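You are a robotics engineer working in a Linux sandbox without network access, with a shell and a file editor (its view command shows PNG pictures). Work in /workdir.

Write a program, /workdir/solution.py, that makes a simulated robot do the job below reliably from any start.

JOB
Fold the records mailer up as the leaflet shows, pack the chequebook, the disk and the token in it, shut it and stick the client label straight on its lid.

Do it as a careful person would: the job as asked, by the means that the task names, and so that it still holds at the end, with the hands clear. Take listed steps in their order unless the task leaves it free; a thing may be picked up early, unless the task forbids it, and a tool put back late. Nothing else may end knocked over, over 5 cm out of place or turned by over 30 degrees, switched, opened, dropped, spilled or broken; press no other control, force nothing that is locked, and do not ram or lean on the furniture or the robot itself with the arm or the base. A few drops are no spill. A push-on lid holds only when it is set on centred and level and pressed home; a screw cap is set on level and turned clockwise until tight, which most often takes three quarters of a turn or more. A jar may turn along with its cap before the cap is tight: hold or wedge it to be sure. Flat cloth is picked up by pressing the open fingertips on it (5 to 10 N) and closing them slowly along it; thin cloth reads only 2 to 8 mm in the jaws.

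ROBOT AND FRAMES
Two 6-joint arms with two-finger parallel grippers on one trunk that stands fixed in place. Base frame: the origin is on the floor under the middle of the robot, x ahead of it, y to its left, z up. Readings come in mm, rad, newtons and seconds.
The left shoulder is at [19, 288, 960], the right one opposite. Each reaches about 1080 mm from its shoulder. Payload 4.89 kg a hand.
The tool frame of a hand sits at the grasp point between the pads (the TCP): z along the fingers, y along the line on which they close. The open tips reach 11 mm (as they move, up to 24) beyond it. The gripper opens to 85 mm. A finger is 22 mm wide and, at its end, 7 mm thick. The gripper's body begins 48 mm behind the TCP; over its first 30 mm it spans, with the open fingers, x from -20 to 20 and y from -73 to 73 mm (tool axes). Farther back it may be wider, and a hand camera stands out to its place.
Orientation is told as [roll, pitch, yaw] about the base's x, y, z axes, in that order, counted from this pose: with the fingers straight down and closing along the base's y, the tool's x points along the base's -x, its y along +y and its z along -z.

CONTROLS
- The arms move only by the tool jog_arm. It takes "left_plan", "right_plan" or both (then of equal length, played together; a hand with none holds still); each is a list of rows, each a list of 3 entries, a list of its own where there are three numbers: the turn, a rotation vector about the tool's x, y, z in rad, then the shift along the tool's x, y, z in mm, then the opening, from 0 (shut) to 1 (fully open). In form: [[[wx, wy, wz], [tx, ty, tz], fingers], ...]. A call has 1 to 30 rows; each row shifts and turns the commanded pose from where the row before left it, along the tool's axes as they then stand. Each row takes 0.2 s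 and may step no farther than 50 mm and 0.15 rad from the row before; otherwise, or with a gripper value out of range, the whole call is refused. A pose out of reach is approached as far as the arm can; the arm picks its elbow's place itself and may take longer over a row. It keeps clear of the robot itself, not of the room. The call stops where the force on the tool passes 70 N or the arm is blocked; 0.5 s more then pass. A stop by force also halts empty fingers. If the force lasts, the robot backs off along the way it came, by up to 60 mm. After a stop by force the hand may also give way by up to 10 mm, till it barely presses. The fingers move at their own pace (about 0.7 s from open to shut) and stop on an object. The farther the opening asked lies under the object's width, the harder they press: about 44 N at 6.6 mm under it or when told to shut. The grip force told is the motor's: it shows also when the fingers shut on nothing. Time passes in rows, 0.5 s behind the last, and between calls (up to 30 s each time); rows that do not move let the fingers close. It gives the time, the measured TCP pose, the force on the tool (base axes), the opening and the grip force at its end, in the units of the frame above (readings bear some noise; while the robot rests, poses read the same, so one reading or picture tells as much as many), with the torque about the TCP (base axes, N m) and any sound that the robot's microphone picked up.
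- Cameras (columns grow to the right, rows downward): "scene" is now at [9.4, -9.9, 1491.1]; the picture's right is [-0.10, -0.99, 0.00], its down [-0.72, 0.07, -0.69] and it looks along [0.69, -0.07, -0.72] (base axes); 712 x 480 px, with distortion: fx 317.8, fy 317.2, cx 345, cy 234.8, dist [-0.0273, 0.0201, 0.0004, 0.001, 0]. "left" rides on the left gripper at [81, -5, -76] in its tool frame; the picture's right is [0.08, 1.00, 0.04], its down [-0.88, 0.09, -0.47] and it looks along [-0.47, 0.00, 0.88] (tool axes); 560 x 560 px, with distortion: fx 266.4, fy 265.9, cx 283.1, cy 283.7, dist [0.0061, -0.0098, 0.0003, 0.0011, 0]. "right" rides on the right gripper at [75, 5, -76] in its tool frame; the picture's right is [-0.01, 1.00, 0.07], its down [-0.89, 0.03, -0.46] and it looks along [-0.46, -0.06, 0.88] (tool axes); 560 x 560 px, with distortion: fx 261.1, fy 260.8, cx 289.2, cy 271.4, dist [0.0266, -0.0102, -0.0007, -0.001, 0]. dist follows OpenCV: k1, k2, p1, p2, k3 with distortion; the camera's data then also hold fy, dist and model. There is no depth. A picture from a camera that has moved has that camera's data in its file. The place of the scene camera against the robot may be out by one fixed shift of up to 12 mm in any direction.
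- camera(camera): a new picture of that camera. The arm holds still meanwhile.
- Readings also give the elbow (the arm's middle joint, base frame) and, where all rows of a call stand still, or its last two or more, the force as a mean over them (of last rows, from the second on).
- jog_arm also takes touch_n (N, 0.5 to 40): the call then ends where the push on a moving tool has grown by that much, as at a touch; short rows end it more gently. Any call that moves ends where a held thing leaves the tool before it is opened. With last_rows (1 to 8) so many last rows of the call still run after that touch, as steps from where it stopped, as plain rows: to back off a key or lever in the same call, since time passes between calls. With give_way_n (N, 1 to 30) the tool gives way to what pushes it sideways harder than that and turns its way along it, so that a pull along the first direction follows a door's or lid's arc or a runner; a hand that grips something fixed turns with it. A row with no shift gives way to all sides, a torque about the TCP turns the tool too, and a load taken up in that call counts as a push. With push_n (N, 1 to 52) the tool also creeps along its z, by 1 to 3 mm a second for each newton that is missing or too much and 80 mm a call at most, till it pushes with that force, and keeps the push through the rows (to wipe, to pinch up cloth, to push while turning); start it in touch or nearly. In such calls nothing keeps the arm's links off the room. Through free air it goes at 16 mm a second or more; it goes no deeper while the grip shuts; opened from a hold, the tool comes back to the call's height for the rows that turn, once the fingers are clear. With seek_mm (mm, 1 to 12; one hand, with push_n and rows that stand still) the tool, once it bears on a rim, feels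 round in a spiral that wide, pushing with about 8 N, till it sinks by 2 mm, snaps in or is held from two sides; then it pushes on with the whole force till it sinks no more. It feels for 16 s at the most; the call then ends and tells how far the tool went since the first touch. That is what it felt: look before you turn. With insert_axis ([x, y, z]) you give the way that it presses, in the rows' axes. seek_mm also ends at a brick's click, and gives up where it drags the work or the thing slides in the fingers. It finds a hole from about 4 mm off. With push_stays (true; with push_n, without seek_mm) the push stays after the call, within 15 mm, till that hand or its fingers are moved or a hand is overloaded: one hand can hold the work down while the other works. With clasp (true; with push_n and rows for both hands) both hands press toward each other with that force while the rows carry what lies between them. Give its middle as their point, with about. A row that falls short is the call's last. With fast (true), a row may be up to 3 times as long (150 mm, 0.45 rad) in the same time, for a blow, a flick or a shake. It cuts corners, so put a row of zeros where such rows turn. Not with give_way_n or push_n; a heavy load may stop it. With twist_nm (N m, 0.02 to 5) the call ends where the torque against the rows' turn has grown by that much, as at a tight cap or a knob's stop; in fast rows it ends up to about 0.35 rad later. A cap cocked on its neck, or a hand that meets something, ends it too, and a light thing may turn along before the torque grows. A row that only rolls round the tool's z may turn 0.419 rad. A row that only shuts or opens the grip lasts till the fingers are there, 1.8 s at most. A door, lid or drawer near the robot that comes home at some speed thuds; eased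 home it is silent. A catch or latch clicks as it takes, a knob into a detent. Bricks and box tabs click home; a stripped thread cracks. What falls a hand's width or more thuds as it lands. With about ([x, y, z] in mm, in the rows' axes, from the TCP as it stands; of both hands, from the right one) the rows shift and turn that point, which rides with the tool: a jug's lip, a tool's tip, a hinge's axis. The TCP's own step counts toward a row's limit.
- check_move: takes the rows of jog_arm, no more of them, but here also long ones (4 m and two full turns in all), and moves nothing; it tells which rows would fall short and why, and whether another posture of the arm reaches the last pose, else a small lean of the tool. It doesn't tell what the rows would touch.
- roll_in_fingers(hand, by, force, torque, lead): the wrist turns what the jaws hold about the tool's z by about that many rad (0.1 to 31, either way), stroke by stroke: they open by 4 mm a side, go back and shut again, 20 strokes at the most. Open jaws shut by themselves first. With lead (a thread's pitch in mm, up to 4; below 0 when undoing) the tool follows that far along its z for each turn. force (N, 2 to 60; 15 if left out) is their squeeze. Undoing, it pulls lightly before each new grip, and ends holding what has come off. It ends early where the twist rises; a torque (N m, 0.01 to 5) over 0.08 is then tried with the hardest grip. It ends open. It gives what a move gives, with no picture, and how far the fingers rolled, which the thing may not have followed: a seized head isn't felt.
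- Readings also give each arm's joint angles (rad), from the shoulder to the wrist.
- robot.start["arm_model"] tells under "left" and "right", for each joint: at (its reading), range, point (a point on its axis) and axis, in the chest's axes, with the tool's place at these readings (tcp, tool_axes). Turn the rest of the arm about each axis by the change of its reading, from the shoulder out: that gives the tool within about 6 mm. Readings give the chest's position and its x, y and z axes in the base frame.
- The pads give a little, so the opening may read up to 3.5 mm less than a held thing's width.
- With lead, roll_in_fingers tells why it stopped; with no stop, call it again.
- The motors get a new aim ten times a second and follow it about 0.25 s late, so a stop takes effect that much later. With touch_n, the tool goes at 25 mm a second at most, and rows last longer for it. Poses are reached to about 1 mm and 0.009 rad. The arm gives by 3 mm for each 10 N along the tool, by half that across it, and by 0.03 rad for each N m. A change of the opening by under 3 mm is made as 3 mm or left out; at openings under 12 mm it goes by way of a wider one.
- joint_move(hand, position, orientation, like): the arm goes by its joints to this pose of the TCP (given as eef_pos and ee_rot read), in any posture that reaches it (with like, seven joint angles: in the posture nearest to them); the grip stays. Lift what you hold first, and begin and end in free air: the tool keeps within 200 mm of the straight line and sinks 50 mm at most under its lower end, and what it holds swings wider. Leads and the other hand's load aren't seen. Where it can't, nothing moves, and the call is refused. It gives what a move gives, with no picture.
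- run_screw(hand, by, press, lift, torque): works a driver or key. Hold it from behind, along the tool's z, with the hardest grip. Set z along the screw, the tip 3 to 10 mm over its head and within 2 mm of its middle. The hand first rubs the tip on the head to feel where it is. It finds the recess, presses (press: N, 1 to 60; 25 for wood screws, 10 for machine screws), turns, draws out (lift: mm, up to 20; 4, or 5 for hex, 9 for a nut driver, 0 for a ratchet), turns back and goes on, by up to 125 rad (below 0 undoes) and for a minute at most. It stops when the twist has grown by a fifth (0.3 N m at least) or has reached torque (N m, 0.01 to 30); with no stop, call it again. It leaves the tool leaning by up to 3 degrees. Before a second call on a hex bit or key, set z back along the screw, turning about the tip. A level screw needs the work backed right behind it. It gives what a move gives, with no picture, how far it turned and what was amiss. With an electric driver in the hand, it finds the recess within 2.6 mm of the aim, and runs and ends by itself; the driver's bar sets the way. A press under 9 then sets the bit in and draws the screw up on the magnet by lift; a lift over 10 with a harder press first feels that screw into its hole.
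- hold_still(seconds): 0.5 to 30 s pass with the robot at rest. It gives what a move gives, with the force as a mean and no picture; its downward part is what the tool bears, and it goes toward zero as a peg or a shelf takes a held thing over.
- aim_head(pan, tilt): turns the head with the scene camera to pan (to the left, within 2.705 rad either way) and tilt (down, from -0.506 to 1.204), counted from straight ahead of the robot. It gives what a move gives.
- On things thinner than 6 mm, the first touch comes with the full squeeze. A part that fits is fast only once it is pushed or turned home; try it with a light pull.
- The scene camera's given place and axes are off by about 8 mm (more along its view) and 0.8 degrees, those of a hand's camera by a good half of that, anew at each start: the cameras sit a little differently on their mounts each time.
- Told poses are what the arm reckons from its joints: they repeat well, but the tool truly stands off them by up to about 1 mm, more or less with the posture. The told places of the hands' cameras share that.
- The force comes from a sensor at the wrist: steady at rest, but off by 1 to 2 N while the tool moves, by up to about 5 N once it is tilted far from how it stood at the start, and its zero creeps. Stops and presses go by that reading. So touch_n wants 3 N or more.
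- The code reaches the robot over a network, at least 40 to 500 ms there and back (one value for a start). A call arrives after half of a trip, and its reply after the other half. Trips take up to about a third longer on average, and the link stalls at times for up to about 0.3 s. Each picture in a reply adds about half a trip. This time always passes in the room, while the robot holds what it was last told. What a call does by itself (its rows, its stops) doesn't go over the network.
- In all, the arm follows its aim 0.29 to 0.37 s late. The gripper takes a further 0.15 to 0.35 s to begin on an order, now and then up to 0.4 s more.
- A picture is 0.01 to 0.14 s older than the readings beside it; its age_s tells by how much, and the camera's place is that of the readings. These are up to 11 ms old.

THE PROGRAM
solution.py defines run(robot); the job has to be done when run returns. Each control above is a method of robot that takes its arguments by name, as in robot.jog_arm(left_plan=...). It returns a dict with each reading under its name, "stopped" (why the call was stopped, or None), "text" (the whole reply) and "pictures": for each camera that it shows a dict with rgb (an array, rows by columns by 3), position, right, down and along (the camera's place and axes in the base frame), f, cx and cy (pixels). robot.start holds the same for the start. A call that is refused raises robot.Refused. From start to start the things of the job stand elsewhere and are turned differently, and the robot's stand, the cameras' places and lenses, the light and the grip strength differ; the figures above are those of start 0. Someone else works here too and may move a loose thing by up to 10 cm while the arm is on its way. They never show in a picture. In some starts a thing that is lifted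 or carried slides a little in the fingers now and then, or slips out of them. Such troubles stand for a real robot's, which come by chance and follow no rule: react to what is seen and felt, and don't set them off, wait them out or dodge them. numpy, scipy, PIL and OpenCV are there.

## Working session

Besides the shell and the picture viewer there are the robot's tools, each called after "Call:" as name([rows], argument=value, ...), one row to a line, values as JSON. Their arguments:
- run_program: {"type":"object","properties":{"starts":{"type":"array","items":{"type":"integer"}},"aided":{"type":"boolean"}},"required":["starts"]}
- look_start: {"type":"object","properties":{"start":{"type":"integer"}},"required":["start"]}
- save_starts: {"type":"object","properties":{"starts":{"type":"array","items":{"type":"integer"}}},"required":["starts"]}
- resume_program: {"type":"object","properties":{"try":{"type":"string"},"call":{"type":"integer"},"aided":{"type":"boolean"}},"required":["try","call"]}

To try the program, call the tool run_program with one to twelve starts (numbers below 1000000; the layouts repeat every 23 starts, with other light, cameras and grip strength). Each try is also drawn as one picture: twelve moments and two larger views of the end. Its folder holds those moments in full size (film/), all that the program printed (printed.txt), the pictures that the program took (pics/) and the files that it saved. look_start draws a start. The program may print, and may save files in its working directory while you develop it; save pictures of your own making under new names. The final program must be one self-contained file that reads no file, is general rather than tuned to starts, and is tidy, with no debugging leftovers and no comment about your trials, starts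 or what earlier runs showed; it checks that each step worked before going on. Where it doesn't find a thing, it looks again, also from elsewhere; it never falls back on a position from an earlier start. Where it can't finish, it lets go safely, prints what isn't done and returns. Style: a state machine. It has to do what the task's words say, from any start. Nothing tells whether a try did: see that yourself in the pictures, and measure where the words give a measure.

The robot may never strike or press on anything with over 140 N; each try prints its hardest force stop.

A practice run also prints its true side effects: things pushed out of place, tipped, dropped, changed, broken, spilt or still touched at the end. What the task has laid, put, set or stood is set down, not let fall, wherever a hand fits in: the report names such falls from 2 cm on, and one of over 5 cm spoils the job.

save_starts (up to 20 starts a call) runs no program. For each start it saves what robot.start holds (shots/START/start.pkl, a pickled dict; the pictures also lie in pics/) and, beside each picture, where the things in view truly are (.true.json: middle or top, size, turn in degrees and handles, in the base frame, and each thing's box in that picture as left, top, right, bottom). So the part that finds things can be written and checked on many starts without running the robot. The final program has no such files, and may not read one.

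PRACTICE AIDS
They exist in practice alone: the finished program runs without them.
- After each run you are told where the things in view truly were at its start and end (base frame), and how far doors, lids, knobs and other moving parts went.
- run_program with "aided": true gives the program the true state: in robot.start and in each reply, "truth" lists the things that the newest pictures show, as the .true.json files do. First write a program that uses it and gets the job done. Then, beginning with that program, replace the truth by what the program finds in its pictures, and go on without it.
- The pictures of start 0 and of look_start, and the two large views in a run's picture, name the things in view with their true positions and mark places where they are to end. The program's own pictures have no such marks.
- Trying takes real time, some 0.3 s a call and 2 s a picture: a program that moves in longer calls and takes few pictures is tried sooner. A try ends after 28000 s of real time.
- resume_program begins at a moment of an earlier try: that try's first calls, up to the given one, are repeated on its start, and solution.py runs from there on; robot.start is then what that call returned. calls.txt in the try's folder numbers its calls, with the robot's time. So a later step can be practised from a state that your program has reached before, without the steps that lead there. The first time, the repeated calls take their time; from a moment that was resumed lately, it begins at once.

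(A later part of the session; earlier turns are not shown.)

Call:
resume_program(try="019_start0", call=46, aided=true)

```text
start 0: the program ran to its end; ended at 283 s after 54 calls; force stops 0; side effects: records right side is still touched; records left front ear is still touched; records left back ear is still touched; records right roll is still touched; picture: runs/021_start0/film.png
truly, at the start (base frame, mm): records mailer middle [799.0, -316.0, 738.0], turned -46.0 degrees; chequebook middle [737.0, -42.0, 744.0], turned 91.0 degrees; records mailer inside top [802.0, -313.0, 740.0], turned -46.0 degrees; disk middle [522.0, -40.0, 743.0], turned 8.0 degrees; token middle [807.0, 28.0, 745.0], turned 142.0 degrees; client label middle [1080.0, -372.0, 807.0], turned -40.0 degrees; records mailer left front ear middle [654.0, -298.0, 738.0], turned to -0.0 degrees (shut 90.0, open 0.0); records mailer front wall middle [733.0, -380.0, 738.0], turned to 0.0 degrees (shut 90.0, open 0.0); records mailer left wall top middle [686.0, -198.0, 738.0], turned to -0.0 degrees (shut 90.0, open 0.0); records mailer left outer wall middle [712.0, -225.0, 738.0], turned to -0.0 degrees (shut 90.0, open 0.0); records mailer left inner wall middle [660.0, -172.0, 738.0], turned to -0.0 degrees (shut 90.0, open 0.0); records mailer right front ear middle [813.0, -461.0, 738.0], turned to -0.0 degrees (shut 90.0, open 0.0)
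truly, at the end (base frame, mm): records mailer middle [666.0, -111.0, 738.0], turned -87.0 degrees; chequebook middle [420.0, 73.0, 740.0], turned -176.0 degrees; records mailer inside top [670.0, -111.0, 740.0], turned -87.0 degrees; disk middle [359.0, -39.0, 740.0], turned 6.0 degrees; token middle [409.0, -120.0, 741.0], turned -175.0 degrees; client label middle [1080.0, -371.0, 807.0], turned -40.0 degrees; records mailer right wall top middle [670.0, -199.0, 807.0], turned to 97.6 degrees (shut 90.0, open 0.0); records mailer right outer wall middle [670.0, -202.0, 773.0], turned to 89.1 degrees (shut 90.0, open 0.0); records mailer left front ear middle [628.0, -15.0, 771.0], turned to 67.8 degrees (shut 90.0, open 0.0); records mailer right inner wall middle [669.0, -166.0, 791.0], turned to 20.5 degrees (shut 90.0, open 0.0); records mailer right front ear middle [638.0, -200.0, 771.0], turned to 89.5 degrees (shut 90.0, open 0.0); records mailer right back ear middle [702.0, -197.0, 771.0], turned to 89.5 degrees (shut 90.0, open 0.0); records mailer left back ear middle [696.0, -12.0, 771.0], turned to 68.4 degrees (shut 90.0, open 0.0); records mailer left outer wall middle [661.0, 14.0, 738.0], turned to 0.2 degrees (shut 90.0, open 0.0); records mailer left wall top middle [659.0, 52.0, 739.0], turned to 0.0 degrees (shut 90.0, open 0.0); records mailer front wall middle [608.0, -114.0, 773.0], turned to 91.1 degrees (shut 90.0, open 0.0)
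truly, parts that move: records mailer left front ear turns from 90 (shut) to 0 (open) degrees: -0 at the start, -25.6 to 139.7 on the way, 67.8 at the end; records mailer front wall turns from 90 (shut) to 0 (open) degrees: 0 at the start, 0 to 92.3 on the way, 91.1 at the end; records mailer left wall top turns from 90 (shut) to 0 (open) degrees: -0 at the start, -0 to -0 on the way, 0 at the end; records mailer left outer wall turns from 90 (shut) to 0 (open) degrees: -0 at the start, -0 to 1.8 on the way, 0.2 at the end; records mailer left inner wall turns from 90 (shut) to 0 (open) degrees: -0 at the start, -0 to -0 on the way, -0 at the end; records mailer right front ear turns from 90 (shut) to 0 (open) degrees: -0 at the start, -25.6 to 144.6 on the way, 89.5 at the end; records mailer back wall turns from 90 (shut) to 0 (open) degrees: 68.1 at the start, 59.7 to 90.6 on the way, 90.5 at the end; records mailer right back ear turns from 90 (shut) to 0 (open) degrees: -7.4 at the start, -7.4 to 136.5 on the way, 89.5 at the end
 -20,-0,3 F-3,-7,32 g52.0 
63 hold_base:2 L -20,-0,3 F-1,0,31 g52.0 
64 fold_ears:8 R 164,-112,24 F0,0,0 g0.0 
65 fold_ears:9 R 64,-31,31 F0,0,0 g0.0 M(1,0,0 y0 t0) RFe=138 
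66 fold_ears:10 R 165,-8,29 F-1,-1,0 g0.0 F=73 RFe=72 
67 fold_ears:8 R 164,100,24 F-1,-1,0 g0.0 
68 fold_ears:9 R 62,34,33 F2,1,3 g0.0 F=76 B=71 RFe=90 RBe=136 
69 fold_ears:10 R 165,9,30 F-1,-1,0 g0.0 F=72 B=67 RFe=72 RBe=70 
== roll_right_wall call 69 t=182
70 stand_by:2 R 263,-89,189 F-1,0,0 g0.0 
71 roll_righ:4 L -22,-2,8 F1,0,0 g49.6 left hand): the held thing left the tool; 
72 roll_righ:4 L -21,-0,25 F0,0,0 g49.6 
73 roll_righ:4 L -48,-68,35 F2,0,0 g29.5 
74 roll_righ:5 L -48,-68,35 F2,0,0 g2.9 F=76 
75 lay_over:4 L -48,-73,81 F2,-1,-2 g2.9 M(1,-6,25 y0 t24) F=43 B=62 
76 lay_over:5 R 255,-0,10 F-1,-1,0 g0.0 
77 lay_over:6 R 228,2,23 F15,4,0 g0.0 M(-5,-7,27 y-1 t19) F=49 RO=-3 RT=10 RI=11 
78 lay_over:7 L -41,-64,38 F2,0,0 g2.9 M(7,4,4 y0 t2) F=74 B=60 LO=2 RO=8 RT=5 RI=9 
79 lay_over:8 L -41,-64,35 F1,-3,14 g2.9 M(7,4,2 y0 t1) RO=10 
80 lay_over:8 L -41,-65,35 F2,-1,15 g2.9 
81 lay_over:9 R 186,0,84 F0,-1,-1 g0.0 RO=38 RT=8 RI=12 
82 lay_over:10 R 79,1,76 F3,0,1 g45.6 RFe=137 RBe=110 RO=100 RT=23 RI=17 
83 lay_over:11 R 73,1,67 F1,-2,6 g46.4 M(7,4,0 y0 t0) RFe=140 RBe=115 RT=52 RI=20 
== lock_right_wall call 83 t=212
84 lock_righ:2 L -41,-65,34 F6,-1,4 g3.1 M(6,4,0 y0 t0) LO=1 RI=23 
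85 lock_righ:3 L -41,-65,35 F3,0,0 g24.8 F=71 RFe=132 RT=51 
86 lock_righ:4 L -100,0,72 F1,-1,3 g85.2 M(3,6,0 y-1 t0) F=68 RFe=130 RBe=117 RO=102 
87 lock_righ:4 L -99,0,72 F1,0,0 g85.2 F=66 RFe=128 
88 lock_righ:5 L -98,1,65 F1,-1,17 g87.6 F=76 B=69 RFe=145 RBe=121 RO=100 RT=56 RI=21 
89 lock_righ:6 L -99,1,62 F-1,0,4 g81.6 F=75 LFe=70 RFe=128 RBe=118 RO=98 left hand): the held thing left the tool; 
90 lock_righ:6 L -98,4,28 F-4,0,21 g87.6 M(1,6,0 y-1 t0) F=92 LFe=68 RFe=90 LBe=68 RBe=90 RO=90 RT=65 
91 lock_righ:8 L -98,4,28 F-5,-3,29 g88.0 M(1,6,0 y-2 t0) 
92 lock_righ:8 L -98,4,28 F-1,5,27 g88.0 M(1,6,0 y-1 t0) 
93 tuck_in:2 R 75,2,51 F15,-2,21 g49.6 B=90 RT=68 RI=24 
94 tuck_in:3 R 76,3,41 F19,-2,25 g50.9 RI=32 
95 tuck_in:5 R 79,3,40 F20,-2,27 g45.6 RI=34 
96 tuck_in:5 R 81,3,39 F17,0,24 g40.0 RI=38 
97 tuck_in:5 R 84,2,38 F15,0,22 g35.2 RI=41 
98 tuck_in:5 R 85,2,38 F6,-1,21 g35.2 
99 tuck_in:6 R 86,3,34 F2,0,25 g35.2 RO=89 RT=89 RI=23 
100 tuck_in:7 R 86,2,33 F2,0,23 g35.2 RT=98 RI=20 
== roll_left_wall call 100 t=283
END F=92 B=90 Lid=-5 LFe=68 RFe=90 LBe=68 RBe=90 RO=89 RT=98 RI=20 LO=1
```

```bash
cd /workdir && ls && ls src dev runs && wc -l src/* dev/*.py && cat src/a_geom.py src/b_arms.py
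```

```text
dev
pics
runs
shots
solution.py
src
start0
tmp
dev:
dry.py
dry_stubs.py
e1.py
e10.py
e2.py
e3.py
e4.py
e5.py
e6.py
e7.py
e8.py
e9.py
kin.py
layouts.py
lib0.py
lib1.py
mk.py
overlay.py
sheet.py
vis0.py

runs:
002_start0
004_start0
005_start12
006_start12
007_start12
008_start12
009_start12
010_start12
011_start12
012_start12
013_start1
013_start12
013_start22
013_start3
014_start12
015_start12
016_start12
017_start0
018_start0
019_start0
020_start0
021_start0

src:
a_geom.py
b_arms.py
d_eyes.py
e_job.py
  101 src/a_geom.py
   98 src/b_arms.py
   20 src/d_eyes.py
  227 src/e_job.py
   61 dev/dry.py
    3 dev/dry_stubs.py
   28 dev/e1.py
   17 dev/e10.py
   36 dev/e2.py
   21 dev/e3.py
   17 dev/e4.py
   19 dev/e5.py
   39 dev/e6.py
   25 dev/e7.py
   21 dev/e8.py
   34 dev/e9.py
   28 dev/kin.py
   32 dev/layouts.py
   91 dev/lib0.py
  108 dev/lib1.py
   15 dev/mk.py
   79 dev/overlay.py
   13 dev/sheet.py
   18 dev/vis0.py
 1151 total
"""Fold the records mailer, pack it, shut it and label it."""
import re

import cv2
import numpy as np
from scipy.optimize import least_squares
from scipy.spatial.transform import Rotation

HANDS = ('left', 'right')
SIDE = {'left': -1, 'right': 1}
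OTHER = {'left': 'right', 'right': 'left'}
X, Y, Z = np.eye(3)
inv = np.linalg.inv


class Trouble(Exception):
    """A step has not worked."""


# ---------------------------------------------------------------- geometry (mm, degrees)

def sin(a):
    return np.sin(np.radians(a))


def cos(a):
    return np.cos(np.radians(a))


def unit(v):
    return np.asarray(v, float) / np.linalg.norm(v)


def pose(R, p):
    T = np.eye(4)
    T[:3, :3], T[:3, 3] = R, p
    return T


def shift(x, y, z):
    return pose(np.eye(3), (x, y, z))


def turn(axis, angle, about=(0, 0, 0)):
    R = Rotation.from_rotvec(unit(axis) * np.radians(angle)).as_matrix()
    return pose(R, np.asarray(about) - R @ about)


def level(x, y, z, yaw):
    return shift(x, y, z) @ turn(Z, yaw)


def yaw_of(T):
    return np.degrees(np.arctan2(T[1, 0], T[0, 0]))


def wrap(a, period=360):
    return (a + period / 2) % period - period / 2


def apply(T, points):
    return np.asarray(points, float) @ T[:3, :3].T + T[:3, 3]


def twist(A, B):
    return Rotation.from_matrix(A[:3, :3].T @ B[:3, :3]).as_rotvec()


def blend(A, B, s):
    R = A[:3, :3] @ Rotation.from_rotvec(twist(A, B) * s).as_matrix()
    return pose(R, A[:3, 3] + s * (B[:3, 3] - A[:3, 3]))


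def apart(A, B):
    """Distance in mm and angle in rad between two poses."""
    return np.linalg.norm(A[:3, 3] - B[:3, 3]), np.linalg.norm(twist(A, B))


def tip_reach(gap):
    """How far the fingertips stand beyond the TCP at this opening."""
    return 23.8 - 0.9425 * (56.96 - np.sqrt(57.15 ** 2 - (gap / 2 - 4.93) ** 2))


def tool(point, lean=(0, 0), camera=-X, gap=0, at=(0, 0)):
    """TCP pose that puts the place `at` of the fingertips' end on `point`.

    The wrist leans by `lean` toward +x and +y; the hand's camera faces `camera`.
    """
    z = -unit([*np.tan(np.radians(lean)), 1])
    x = unit(camera - z * (np.asarray(camera) @ z))
    R = np.column_stack([x, np.cross(z, x), z])
    return pose(R, np.asarray(point, float) - R @ (*at, tip_reach(gap)))


def touching(point, normal, lean, camera):
    """TCP pose in which the shut fingertips touch a face with this outward normal."""
    R = tool(point, lean, camera)[:3, :3]
    stand_off = np.abs(normal @ R[:, :2]) @ (11, 7)
    return tool(np.asarray(point) + normal * stand_off, lean, camera)


# ---------------------------------------------------------------- the arms

ARM_STIFFNESS = 2.5        # N for each mm that a hand is held off its aim


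class Arms:
    """Moves the hands through poses given in the base frame."""

    def __init__(self, robot):
        self.robot = robot
        self.reply = robot.start
        self.gap = {h: min(85.0, robot.start[h + '_finger_gap']) for h in HANDS}
        self.aim = {h: self.pose(h) for h in HANDS}
        self.pressing, self.carrying = set(), set()
        model, chest = robot.start['arm_model'], robot.start['chest position']
        self.base = {h: np.add(model[h]['point'][0], chest)[:2] for h in HANDS}

    def pose(self, hand):
        R = Rotation.from_euler('xyz', self.reply[hand + '_ee_rot']).as_matrix()
        return pose(R @ np.diag([-1.0, 1.0, -1.0]), self.reply[hand + '_eef_pos'])

    def force(self, hand):
        return np.array(self.reply[hand + '_contact_force'])

    def opening(self, hand):
        return self.reply[hand + '_finger_gap']

    def stroke(self, hand, way, step=20, rad=0.14, rest=0, **options):
        """Go on from the last aim through `way`: poses, and openings for the rows after them."""
        self.pressing.discard(hand)
        rows, last = [], self.aim[hand]
        for goal in way:
            if np.ndim(goal) == 0:
                self.gap[hand] = float(goal)
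                continue
            n = max(1, int(np.ceil(max(np.divide(apart(last, goal), (step, rad))))))
            rows += [(blend(last, goal, (i + 1) / n), self.gap[hand]) for i in range(n)]
            last = goal
        rows += [(last, self.gap[hand])] * rest
        while rows:
            plan = []
            for goal, gap in rows[:30]:
                move = inv(self.aim[hand]) @ goal
                plan.append([twist(self.aim[hand], goal).round(6).tolist(), move[:3, 3].round(4).tolist(), gap / 85])
                self.aim[hand] = goal
            self.reply = self.robot.jog_arm(**{hand + '_plan': plan}, **options)
            stop = self.reply['stopped']
            self.aim[OTHER[hand]] = self.pose(OTHER[hand])
            if stop or 'push_n' in options:
                self.aim[hand] = self.pose(hand)
            if not stop:
                rows = rows[30:]
            elif 'left the tool' in stop and hand not in self.carrying:
                left_over = [w for goal, gap in rows[int(re.search(r'row (\d+)', stop)[1]) - 1:] for w in (gap, goal)]
                return self.stroke(hand, left_over, 49, 0.149, **options)
            elif 'left the tool' in stop:
                self.carrying.discard(hand)
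                raise Trouble(f'the {hand} hand lost what it held')
            elif 'touch_n' in options:
                return True
            else:
                raise Trouble(stop)
        return False

    def travel(self, hand, way, step=45):
        """Move through free air."""
        if hand in self.pressing:
            self.nudge(hand, 22 * Z)
        self.aim[hand] = self.pose(hand)
        self.stroke(hand, way, step)
        if apart(self.aim[hand], self.pose(hand))[0] > 2:
            goal, self.aim[hand] = self.aim[hand], self.pose(hand)
            self.stroke(hand, [goal], step)
        if apart(self.aim[hand], self.pose(hand))[0] > 8:
            raise Trouble(f'the {hand} hand fell short of its place')

    def nudge(self, hand, by, **options):
        return self.stroke(hand, [shift(*by) @ self.aim[hand]], **options)

    def grip(self, hand, gap):
        self.stroke(hand, [gap], rest=2)
        return self.opening(hand)

    def feel_down(self, hand, depth, force=3.5):
        """Lower the hand till it touches; tells whether it did."""
        return self.nudge(hand, -depth * Z, step=3, touch_n=force)

    def press(self, hand, force):
        """Press straight down from just over a surface, till this hand is moved again."""
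        options = dict(push_n=force, insert_axis=(-self.aim[hand][2, :3]).tolist(), push_stays=True)
        unloaded = self.force(hand)
        self.stroke(hand, [], rest=8, **options)
        drag = (self.force(hand) - unloaded) * (1, 1, 0)
        if np.linalg.norm(drag) > 3:
            self.nudge(hand, drag / ARM_STIFFNESS, step=2, rest=3, **options)
        self.pressing.add(hand)
```

```bash
cd /workdir && cat src/d_eyes.py src/e_job.py
```

```text
class Eyes:
    def __init__(self, robot, arms):
        self.robot, self.arms = robot, arms
    def get(self, name):
        for c in (None, 'scene', 'right', 'left'):
            r = self.robot.camera(camera=c) if c else self.arms.reply
            if name in truth(r): return truth(r)[name]
        raise Trouble('not seen ' + name)
    def survey(self):
        L = self.get('client label'); M = flat_truth(self.robot.start)
        return level(*L['centre'][:2], M[2, 3], L['yaw']) @ shift(-246, -43, 0), M
    def item(self, name):
        t = self.get(name)
        return level(*t['centre'][:2], t['centre'][2] - t['size'][2] / 2, t['yaw']), t['size']
    def mailer(self, box):
        m = self.get('records mailer')
        if np.linalg.norm(m['centre'][:2] - box[:2, 3]) < 1.2 and abs(m['yaw'] - yaw_of(box)) < 0.8: return box
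        return level(*m['centre'][:2], box[2, 3], m['yaw'])


# ---------------------------------------------------------------- the job

ITEMS = ('chequebook', 'disk', 'token')
WORK_PLACE = level(-245, -30, 0, -45)      # on the desk pad, where both arms reach the mailer
PAD_THICKNESS = 4
WALL_REST = 76                             # where a well creased wall springs back to


class Job:
    """State machine: each state does one step, checks it and names the next state."""

    def __init__(self, robot):
        self.arms = Arms(robot)
        self.eyes = Eyes(robot, self.arms)
        self.pad = None
        self.box = None

    # ---- moves in the mailer's frame

    def placed(self, way):
        return [w if np.ndim(w) == 0 else self.box @ w for w in way]

    def stroke(self, hand, way, **options):
        return self.arms.stroke(hand, self.placed(way), **options)

    def over(self, hand, goal, height, gap=None, then=()):
        """Rise to `height` over the pad, cross to `goal` (base frame) and come down on it."""
        def raised(T):
            return shift(0, 0, max(0, self.pad[2, 3] + height - T[2, 3])) @ T
        opening = [] if gap is None else [gap]
        self.arms.travel(hand, [raised(self.arms.pose(hand)), *opening, raised(goal), goal, *then])

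    def reach(self, hand, goal, gap=0, height=130):
        self.over(hand, self.box @ goal, height, gap)

    def stand_by(self, hand):
        s = SIDE[hand]
        self.over(hand, self.pad @ WORK_PLACE @ tool((s * 260, -90, 190), (s * 15, 0), (s, -1, 0)), 200)

    def hold_base(self, hand, place, lean, camera, gap=0):
        self.reach(hand, touching((*place, 7), Z, lean, camera), gap)
        self.arms.press(hand, 32)

    # ---- states

    def survey(self):
        self.pad, self.box = self.eyes.survey()
        return 'clear_space'

    def grasp_pose(self, hand, item, gap):
        """Fingers straight down across the item, with the camera on the side toward the arm."""
        camera = item[:3, 0] * np.sign((self.arms.base[hand] - item[:2, 3]) @ item[:2, 0])
        return tool(item[:3, 3] + 4 * Z, camera=camera, gap=gap)

    def pick(self, hand, name):
        item, size = self.eyes.item(name)
        for _ in range(5):
            self.over(hand, shift(0, 0, 40) @ self.grasp_pose(hand, item, size[1]), 100, size[1] + 18)
            before, (item, size) = item, self.eyes.item(name)
            if apart(before, item)[0] > 10:
                continue
            self.arms.travel(hand, [self.grasp_pose(hand, item, size[1])])
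            if abs(self.arms.grip(hand, size[1] - 8) - size[1]) < 6:
                return item, size
            item, size = self.eyes.item(name)
        raise Trouble(f'the {name} is not in the hand')

    def set_down(self, hand):
        if not self.arms.feel_down(hand, 25):
            raise Trouble('nothing was felt under the thing in the hand')
        self.arms.grip(hand, self.arms.opening(hand) + 9)

    def clear_space(self):
        spots = [level(-545, -40, -4, 45), level(-520, -165, -4, 45), level(-430, -195, -4, 45)]
        for name, spot in zip(ITEMS, spots):
            hand = 'left'
            item, size = self.pick(hand, name)
            self.over(hand, shift(0, 0, 8) @ self.grasp_pose(hand, self.pad @ spot, size[1]), 80)
            self.set_down(hand)
        self.over('left', tool((420, 380, self.pad[2, 3] + 250)), 250)
        return 'fetch_blank'

    def fetch_blank(self):
        """Take the blank between its two left slots, bring it near and break the long creases on the pad."""
        hand, arms = 'right', self.arms
        self.box = self.eyes.mailer(self.box)
        self.reach(hand, tool((-84, 0, 8), (33, 0), -X, 55, (-11, 0)), 55)
        arms.feel_down(hand, 14)
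        arms.nudge(hand, -2.5 * Z)
        if abs(arms.grip(hand, 28) - 36.5) > 3:
            raise Trouble('the fingers missed the slots')
        held = inv(self.box) @ arms.pose(hand)
        held[1, 3] = 0
        arms.travel(hand, [shift(0, 0, 4) @ arms.pose(hand)])
        self.box = self.pad @ WORK_PLACE
        self.stroke(hand, [shift(0, 0, 4) @ held], rad=0.07)
        for y, angle in ((59, -45), (-59, 50)):
            tilts = [turn(X, angle * k, (0, y, 1.5)) for k in (0.25, 0.5, 0.75, 1, 0.75, 0.5, 0.25, 0)]
            self.stroke(hand, [shift(0, 0, 2) @ T @ held for T in tilts[:4]])
            self.stroke(hand, [shift(0, 0, 2) @ T @ held for T in tilts[4:]])
        self.stroke(hand, [held])
        arms.grip(hand, 55)
        self.stand_by(hand)
        return 'raise_back_wall'

    def wall_push(self, s, end, angle, lean, radius):
        """The fingers of side `s` behind the front (end -1) or the back wall (end 1) at this angle."""
        along = np.array([0, end * cos(angle), sin(angle)])
        behind = np.array([0, end * sin(angle), -cos(angle)])
        return touching((s * 30, end * 59, 1.5) + radius * along + 1.5 * behind, behind, (s * 20, lean), s * X)

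    def raise_back_wall(self):
        self.box = self.eyes.mailer(self.box)
        hand = min(HANDS, key=lambda h: np.linalg.norm(apply(self.box, (SIDE[h] * 250, 280, 0))[:2] - self.arms.base[h]))
        s = SIDE[hand]

        def finger(x, y, z, out, back):
            return tool((s * x, y, z), (s * out, back), s * X)
        self.hold_base(OTHER[hand], (-s * 25, -38), (-s * 15, -40), -s * X)
        self.reach(hand, finger(100, 268, 28, 48, 0))
        self.stroke(hand, [finger(70, 268, 28, 48, 0), finger(70, 262, 65, 50, 0), finger(70, 238, 110, 50, 10),
                           finger(70, 208, 145, 50, 20), finger(70, 165, 178, 48, 28), finger(68, 112, 195, 42, 32),
                           finger(55, 80, 190, 25, 32)])
        self.stroke(hand, [finger(35, 80, 120, 20, 32), finger(30, 74, 70, 20, 32)])
        arc = [self.wall_push(s, 1, a, np.interp(a, (90, 150), (32, 10)), 54) for a in range(90, 161, 14)]
        self.stroke(hand, arc, rest=2)
        self.stroke(hand, arc[::-1] + [finger(70, 95, 40, 35, 35), finger(170, 95, 40, 40, 25)])
        self.stand_by(hand)
        return 'raise_front_wall'

    def raise_front_wall(self):
        self.box = self.eyes.mailer(self.box)
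        self.reach('left', tool((-30, -142, 9), (-20, -45), -X), height=70)
        self.hold_base('right', (40, 24), (18, 10), -Y)
        arc = [self.wall_push(-1, -1, a, np.interp(a, (70, 150), (-45, -10)), np.interp(a, (20, 90), (60, 54)))
               for a in range(22, 163, 14)]
        self.stroke('left', arc, rest=2)
        self.stroke('left', arc[:3:-1] + [tool((-30, -100, 45), (-20, -35), -X)])
        return 'fold_ears'

    def ear_push(self, s, end, angle):
        up = np.array([0, end * cos(WALL_REST), sin(WALL_REST)])
        inward = np.array([0, -end * sin(WALL_REST), cos(WALL_REST)])
        along = s * X * cos(angle) + inward * sin(angle)
        behind = s * X * sin(angle) - inward * cos(angle)
        lean = (s * 42, np.interp(angle, (20, 110), (0, -22)) if end > 0 else 0)
        return touching((s * 87.5, end * 59, 1.5) + 22 * up + 40 * along + 1.5 * behind, behind, lean, s * X)

    def fold_ears(self):
        for hand in HANDS:
            s = SIDE[hand]
            self.box = self.eyes.mailer(self.box)
            self.stand_by(hand)
            self.hold_base(OTHER[hand], (-s * 20, 0), (0, 0), -Y, 50)
            for end in (-1, 1):
                start = tool((s * 165, end * (112 if end < 0 else 100), 24), (s * 40, 0), s * X)
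                self.reach(hand, start, height=0)
                self.stroke(hand, [shift(-s * 40, 0, 0) @ start] + [self.ear_push(s, end, a) for a in range(-20, 141, 20)], rest=1)
                self.stroke(hand, [self.ear_push(s, end, 110), self.ear_push(s, end, 80), tool((s * 165, end * 8, 30), (s * 40, 0), s * X)])
        return 'roll_right_wall'

    def die(self, s, x, z, lean, gap):
        """Jaws across a side wall, the outer fingertip's inner edge at x, z."""
        return tool((s * x, 0, z), (s * lean, 0), -Y, gap, (0, -s * gap / 2))

    def lay_over(self, hand, lifted):
        """Lift the held box for the fingers to get under its side, and lay that side over the ears."""
        s, holder, arms = SIDE[hand], OTHER[hand], self.arms
        held = arms.aim[holder]
        arms.stroke(holder, [self.box @ lifted @ inv(self.box) @ held])
        self.reach(hand, self.die(s, 255, 9, 48, 0))
        self.stroke(hand, [self.die(s, 226, 9, 48, 0), self.die(s, 222, 20, 48, 0)])
        arms.stroke(holder, [shift(0, 0, 2) @ held])
        arms.press(holder, 15)
        self.stroke(hand, [self.die(s, 90.8 + 125 * cos(a) + 8 * sin(a), 125 * sin(a) - 6 * cos(a), 48, 0) for a in (20, 32, 45)])
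        self.stroke(hand, [45] + [self.die(s, x, z, 48, 45) for x, z in ((165, 66), (130, 64), (93.5, 58))])
        self.stroke(hand, [self.die(s, 93.5, 54, 25, 45)], rad=0.1)

    def tuck_in(self, hand):
        s = SIDE[hand]
        self.stroke(hand, [self.die(s, 93, 42, 0, 45)], step=8, rad=0.1)
        self.stroke(hand, [self.die(s, 93, 30, 0, 45)], step=8, rad=0.1)
        for gap in (38, 31, 24, 18):
            self.stroke(hand, [gap, self.die(s, 92.5, 28, 0, gap)], step=4)
        self.stroke(hand, [self.die(s, 92.3, 22, 0, 10.3)])
        return self.arms.grip(hand, 0)

    def roll_right_wall(self):
        self.stand_by('right')
        self.box = self.eyes.mailer(self.box)
        hinge = (0, -59, 1.5)
        self.reach('left', turn(X, 90 - WALL_REST, hinge) @ tool((-48, -59, 36), (-20, 0), -X, 3), 30)
        self.arms.grip('left', 0)
        self.lay_over('right', shift(0, 0, 48) @ turn(X, 9, hinge))
        return 'lock_right_wall'

    def lock_right_wall(self):
        arms = self.arms
        arms.nudge('left', 6 * Z)
        arms.grip('left', 25)
        self.reach('left', tool((-99, 0, 74), (-10, 0), -X, 85), 85, height=105)
        arms.press('left', 20)
        self.stroke('left', [w for gap in range(79, 36, -6) for w in (gap, inv(self.box) @ arms.aim['left'], inv(self.box) @ arms.aim['left'])], rest=3, push_n=20, push_stays=True,
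                    insert_axis=(-arms.aim['left'][2, :3]).tolist())
        arms.press('left', 28)
        self.tuck_in('right')
        return 'roll_left_wall'

    def roll_left_wall(self):
        self.stand_by('left')
        self.box = self.eyes.mailer(self.box)
        self.lay_over('left', shift(0, 0, 45))
        self.tuck_in('left')
        self.arms.grip('left', 25)
        self.stand_by('left')
        return 'fold_lid'

    def fold_lid(self):
        return 'done'

    def run(self, state='survey'):
        while state != 'done':
            state = getattr(self, state)()


def run(robot):
    Job(robot).run()
```

```bash
cd /workdir && cat dev/mk.py dev/overlay.py
```

```text
"""mk.py [from=RUN:state] [first=state] [stop=state] [x=extra.py] [final=1]"""
import sys, glob, pickle, base64, re
def source(a):
    src = ''.join(open(f).read() for f in sorted(glob.glob('/workdir/src/[a-z]_*.py')))
    if a.get('final'): return src
    if 'x' in a: src += '\n' + open('/workdir/dev/' + a['x']).read()
    saved, call = '', 0
    if 'from' in a:
        run, st = a['from'].split(':'); f = glob.glob(f'/workdir/runs/{run}*/at_{st}.pkl'); f = sorted(f, key=len)[0]
        raw = open(f, 'rb').read(); saved = base64.b64encode(raw).decode(); call = pickle.loads(raw)['call']
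        print('resume', f.split('/')[3], 'call', call)
    states = sorted((set(re.findall(r"return '(\w+)'", src)) | set(re.findall(r"^    '(\w+)': '", src, re.M)) | {'survey'}) & set(re.findall(r'def (\w+)\(self\)', src)))
    return src + f"\nSAVED = {saved!r}\nCALL0 = {call}\nSTOP = {a.get('stop')!r}\nFIRST = {a.get('first')!r}\nSTATES = {states}\nQUIET = {bool(a.get('quiet'))}\n" + open('/workdir/dev/overlay.py').read()
if __name__ == '__main__':
    open('/workdir/solution.py', 'w').write(source(dict(x.split('=') for x in sys.argv[1:])))


# ======== practice overlay
import pickle, base64, sys, traceback
np.set_printoptions(precision=1, suppress=True, linewidth=200)
SHORT = {'front wall': 'F', 'back wall': 'B', 'lid': 'Lid', 'tuck flap': 'Tk', 'left lid wing': 'LW', 'right lid wing': 'RW',
         'left front ear': 'LFe', 'right front ear': 'RFe', 'left back ear': 'LBe', 'right back ear': 'RBe',
         'left outer wall': 'LO', 'left wall top': 'LT', 'left inner wall': 'LI', 'right outer wall': 'RO', 'right wall top': 'RT', 'right inner wall': 'RI'}
def truth(r): return {t['name']: t for t in r.get('truth', [])}
LOCAL = {'left front ear': (-114, -92), 'front wall': (0, -93.1), 'left wall top': (-163.5, 0), 'left outer wall': (-125.4, 0), 'left inner wall': (-200.7, 0),
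         'right front ear': (114, -92), 'left lid wing': (-105, 185.6), 'right lid wing': (105, 185.6), 'left back ear': (-114, 92.2), 'right back ear': (114, 92.2),
         'right outer wall': (125.4, 0), 'back wall': (0, 93.7), 'tuck flap': (0, 273.7), 'lid': (0, 185.6), 'right wall top': (163.5, 0), 'right inner wall': (200.7, 0)}
def flat_truth(r):
    d = truth(r); m = d['records mailer']
    A = [(0, 0)]; B = [m['centre'][:2]]
    for k, v in LOCAL.items():
        t = d.get('records mailer ' + k)
        if t and abs(t['centre'][2] - m['centre'][2]) < 3: A.append(v); B.append(t['centre'][:2])
    A = np.array(A, float); B = np.array(B, float)
    a = (A - A.mean(0)) @ [1, 1j]; c = (B - B.mean(0)) @ [1, 1j]
    yaw = np.degrees(np.angle((c * a.conj()).sum())) if len(A) > 2 else m['yaw']
    z = (m['foot_top_z'][0] + m['centre'][2] - 1.5 + m['foot_top_z'][1] - 3) / 3
    return level(*(B.mean(0) - turn(Z, yaw)[:2, :2] @ A.mean(0)), z, yaw)
STD = ('time_s', 'left_', 'right_', 'chest', 'head', 'left joints', 'right joints', 'stopped')
class Spy:
    def __init__(s, robot):
        s.r = robot; s.start = dict(robot.start); s.Refused = robot.Refused; s.n = CALL0; s.job = None; s.ang = {}; s.m = None
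    def __getattr__(s, name):
        def call(**kw):
            r = getattr(s.r, name)(**kw); s.n += 1
            if name == 'jog_arm' and not QUIET: s.log(r, [h for h in HANDS if h + '_plan' in kw][0])
            return r
        return call
    def log(s, r, h):
        f = sys._getframe(); names = []
        while f:
            if isinstance(f.f_locals.get('self'), Job) and f.f_code.co_name not in ('stroke', 'run', 'over', 'reach'): names.append(f'{f.f_code.co_name[:9]}:{f.f_lineno - f.f_code.co_firstlineno}')
            f = f.f_back
        M = s.job.box if s.job.box is not None else np.eye(4)
        T = pose(Rotation.from_euler('xyz', r[h + '_ee_rot']).as_matrix() @ np.diag([-1., 1, -1]), r[h + '_eef_pos'])
        tip = apply(inv(M) @ T, (0, 0, tip_reach(min(85, r[h + '_finger_gap'])))); F = M[:3, :3].T @ r[h + '_contact_force']
        d = truth(r); o = []
        m = d.get('records mailer')
        if m:
            q = apply(inv(M), m['centre']) - (0, 0, 1.5); t = f"M({q[0]:.0f},{q[1]:.0f},{q[2]:.0f} y{wrap(m['yaw'] - yaw_of(M)):.0f} t{m['tilt']})".replace('-0', '0')
            if t != s.m: o.append(t); s.m = t
        for k, v in SHORT.items():
            t = d.get('records mailer ' + k)
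            if t and abs(t['now'] - s.ang.get(v, 0)) > 1.2: s.ang[v] = t['now']; o.append(f"{v}={t['now']:.0f}")
        ex = [l for l in r['text'].split('\n') if l and not l.startswith(STD)]
        print(s.n, names[0] if names else '', h[0].upper(), '%.0f,%.0f,%.0f' % tuple(tip), 'F%.0f,%.0f,%.0f' % tuple(F.round() + 0), 'g%.1f' % r[h + '_finger_gap'], *o, (r['stopped'] or '')[18:60], *[e[:90] for e in ex])
def run(robot):
    spy = Spy(robot); state = 'survey'
    if SAVED:
        d = pickle.loads(base64.b64decode(SAVED)); spy.start.update(d['start'])
        job = Job.__new__(Job); job.arms = Arms.__new__(Arms); job.eyes = Eyes.__new__(Eyes)
        job.__dict__.update(d['job']); job.arms.__dict__.update(d['arms']); job.eyes.__dict__.update(d['eyes'])
        job.arms.__dict__.setdefault('pressing', set()); job.arms.__dict__.setdefault('carrying', set())
        job.arms.robot = job.eyes.robot = spy; job.eyes.arms = job.arms; state = FIRST or d['state']
    else:
        job = Job(spy)
    spy.job = job
    keep = lambda o, *no: {k: v for k, v in o.items() if k not in no}
    class Stop(BaseException): pass
    def wrapped(name, fn):
        def go():
            print(f"== {name} call {spy.n} t={job.arms.reply['time_s']:.0f}")
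            if not QUIET:
                a = keep(job.arms.__dict__, 'robot'); a['reply'] = keep(a['reply'], 'pictures')
                pickle.dump(dict(state=name, call=spy.n, start=keep(spy.start, 'pictures', 'truth'), job={k: v for k, v in keep(job.__dict__, 'arms', 'eyes').items() if not callable(v)},
                                 arms=a, eyes=keep(job.eyes.__dict__, 'robot', 'arms', 'shots')), open(f'at_{name}.pkl', 'wb'))
            if name == STOP: raise Stop
            return fn()
        return go
    for name in STATES: setattr(job, name, wrapped(name, getattr(job, name)))
    try: job.run(state)
    except Stop: pass
    except Trouble as e: print('TROUBLE', e)
    print('END', ' '.join(f'{k}={v:.0f}' for k, v in spy.ang.items()))
```

```bash
cd /workdir && cat runs/021_start0/printed.txt; ls runs/021_start0 runs/021_start0/film; ls runs/004_start0/pics
```

```text
== fold_ears call 46 t=122
47 stand_by:2 L -255,-97,191 F2,-1,-1 g0.0 M(0,0,0 y0 t0) F=79 B=68 Lid=-5 LFe=-26 RFe=-26 LBe=-7 RBe=-7 
48 hold_base:1 R 41,23,12 F-1,1,0 g0.0 
49 hold_base:1 R 20,-0,10 F0,0,1 g50.4 
50 hold_base:2 R 19,-1,4 F1,-8,31 g51.1 
51 hold_base:2 R 20,-1,4 F0,0,33 g51.1 
52 fold_ears:8 L -165,-113,24 F3,0,0 g0.0 
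53 fold_ears:9 L -64,-32,31 F3,1,-1 g0.0 F=78 LFe=140 
54 fold_ears:10 L -165,-9,30 F4,0,-2 g0.0 LFe=72 
55 fold_ears:8 L -165,101,24 F4,0,-1 g0.0 
56 fold_ears:9 L -61,33,31 F3,1,1 g0.0 F=81 B=71 LFe=95 LBe=137 
57 fold_ears:10 L -165,8,29 F4,0,-1 g0.0 F=78 B=66 LFe=72 LBe=70 
58 stand_by:2 R 21,-4,10 F0,0,0 g49.2 right hand): the held thing left the tool;
59 stand_by:2 R 20,-1,25 F0,0,-1 g49.2 
60 stand_by:2 R 264,-89,193 F-1,0,0 g49.2 
61 hold_base:1 L -20,-0,11 F1,-1,0 g49.6 
62 hold_base:2 L -20,-0,3 F-3,-7,32 g52.0 
63 hold_base:2 L -20,-0,3 F-1,0,31 g52.0 
64 fold_ears:8 R 164,-112,24 F0,0,0 g0.0 
65 fold_ears:9 R 64,-31,31 F0,0,0 g0.0 M(1,0,0 y0 t0) RFe=138 
66 fold_ears:10 R 165,-8,29 F-1,-1,0 g0.0 F=73 RFe=72 
67 fold_ears:8 R 164,100,24 F-1,-1,0 g0.0 
68 fold_ears:9 R 62,34,33 F2,1,3 g0.0 F=76 B=71 RFe=90 RBe=136 
69 fold_ears:10 R 165,9,30 F-1,-1,0 g0.0 F=72 B=67 RFe=72 RBe=70 
== roll_right_wall call 69 t=182
70 stand_by:2 R 263,-89,189 F-1,0,0 g0.0 
71 roll_righ:4 L -22,-2,8 F1,0,0 g49.6 left hand): the held thing left the tool; 
72 roll_righ:4 L -21,-0,25 F0,0,0 g49.6 
73 roll_righ:4 L -48,-68,35 F2,0,0 g29.5 
74 roll_righ:5 L -48,-68,35 F2,0,0 g2.9 F=76 
75 lay_over:4 L -48,-73,81 F2,-1,-2 g2.9 M(1,-6,25 y0 t24) F=43 B=62 
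76 lay_over:5 R 255,-0,10 F-1,-1,0 g0.0 
77 lay_over:6 R 228,2,23 F15,4,0 g0.0 M(-5,-7,27 y-1 t19) F=49 RO=-3 RT=10 RI=11 
78 lay_over:7 L -41,-64,38 F2,0,0 g2.9 M(7,4,4 y0 t2) F=74 B=60 LO=2 RO=8 RT=5 RI=9 
79 lay_over:8 L -41,-64,35 F1,-3,14 g2.9 M(7,4,2 y0 t1) RO=10 
80 lay_over:8 L -41,-65,35 F2,-1,15 g2.9 
81 lay_over:9 R 186,0,84 F0,-1,-1 g0.0 RO=38 RT=8 RI=12 
82 lay_over:10 R 79,1,76 F3,0,1 g45.6 RFe=137 RBe=110 RO=100 RT=23 RI=17 
83 lay_over:11 R 73,1,67 F1,-2,6 g46.4 M(7,4,0 y0 t0) RFe=140 RBe=115 RT=52 RI=20 
== lock_right_wall call 83 t=212
84 lock_righ:2 L -41,-65,34 F6,-1,4 g3.1 M(6,4,0 y0 t0) LO=1 RI=23 
85 lock_righ:3 L -41,-65,35 F3,0,0 g24.8 F=71 RFe=132 RT=51 
86 lock_righ:4 L -100,0,72 F1,-1,3 g85.2 M(3,6,0 y-1 t0) F=68 RFe=130 RBe=117 RO=102 
87 lock_righ:4 L -99,0,72 F1,0,0 g85.2 F=66 RFe=128 
88 lock_righ:5 L -98,1,65 F1,-1,17 g87.6 F=76 B=69 RFe=145 RBe=121 RO=100 RT=56 RI=21 
89 lock_righ:6 L -99,1,62 F-1,0,4 g81.6 F=75 LFe=70 RFe=128 RBe=118 RO=98 left hand): the held thing left the tool; 
90 lock_righ:6 L -98,4,28 F-4,0,21 g87.6 M(1,6,0 y-1 t0) F=92 LFe=68 RFe=90 LBe=68 RBe=90 RO=90 RT=65 
91 lock_righ:8 L -98,4,28 F-5,-3,29 g88.0 M(1,6,0 y-2 t0) 
92 lock_righ:8 L -98,4,28 F-1,5,27 g88.0 M(1,6,0 y-1 t0) 
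93 tuck_in:2 R 75,2,51 F15,-2,21 g49.6 B=90 RT=68 RI=24 
94 tuck_in:3 R 76,3,41 F19,-2,25 g50.9 RI=32 
95 tuck_in:5 R 79,3,40 F20,-2,27 g45.6 RI=34 
96 tuck_in:5 R 81,3,39 F17,0,24 g40.0 RI=38 
97 tuck_in:5 R 84,2,38 F15,0,22 g35.2 RI=41 
98 tuck_in:5 R 85,2,38 F6,-1,21 g35.2 
99 tuck_in:6 R 86,3,34 F2,0,25 g35.2 RO=89 RT=89 RI=23 
100 tuck_in:7 R 86,2,33 F2,0,23 g35.2 RT=98 RI=20 
== roll_left_wall call 100 t=283
END F=92 B=90 Lid=-5 LFe=68 RFe=90 LBe=68 RBe=90 RO=89 RT=98 RI=20 LO=1
runs/021_start0:
at_fold_ears.pkl
at_lock_right_wall.pkl
at_roll_left_wall.pkl
at_roll_right_wall.pkl
calls.txt
film
film.png
printed.txt
solution.py

runs/021_start0/film:
00_120s.png
01_127s.png
02_134s.png
03_150s.png
04_161s.png
05_171s.png
06_182s.png
07_192s.png
08_202s.png
09_261s.png
10_275s.png
11_283s.png
000_left.json
000_left.png
000_right.json
000_right.png
000_scene.json
000_scene.png
002_right.json
002_right.png
004_right.json
004_right.png
007_right.json
007_right.png
009_right.json
009_right.png
012_right.json
012_right.png
014_right.json
014_right.png
016_right.json
016_right.png
019_right.json
019_right.png
021_right.json
021_right.png
022_left.json
022_left.png
023_scene.json
023_scene.png
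```

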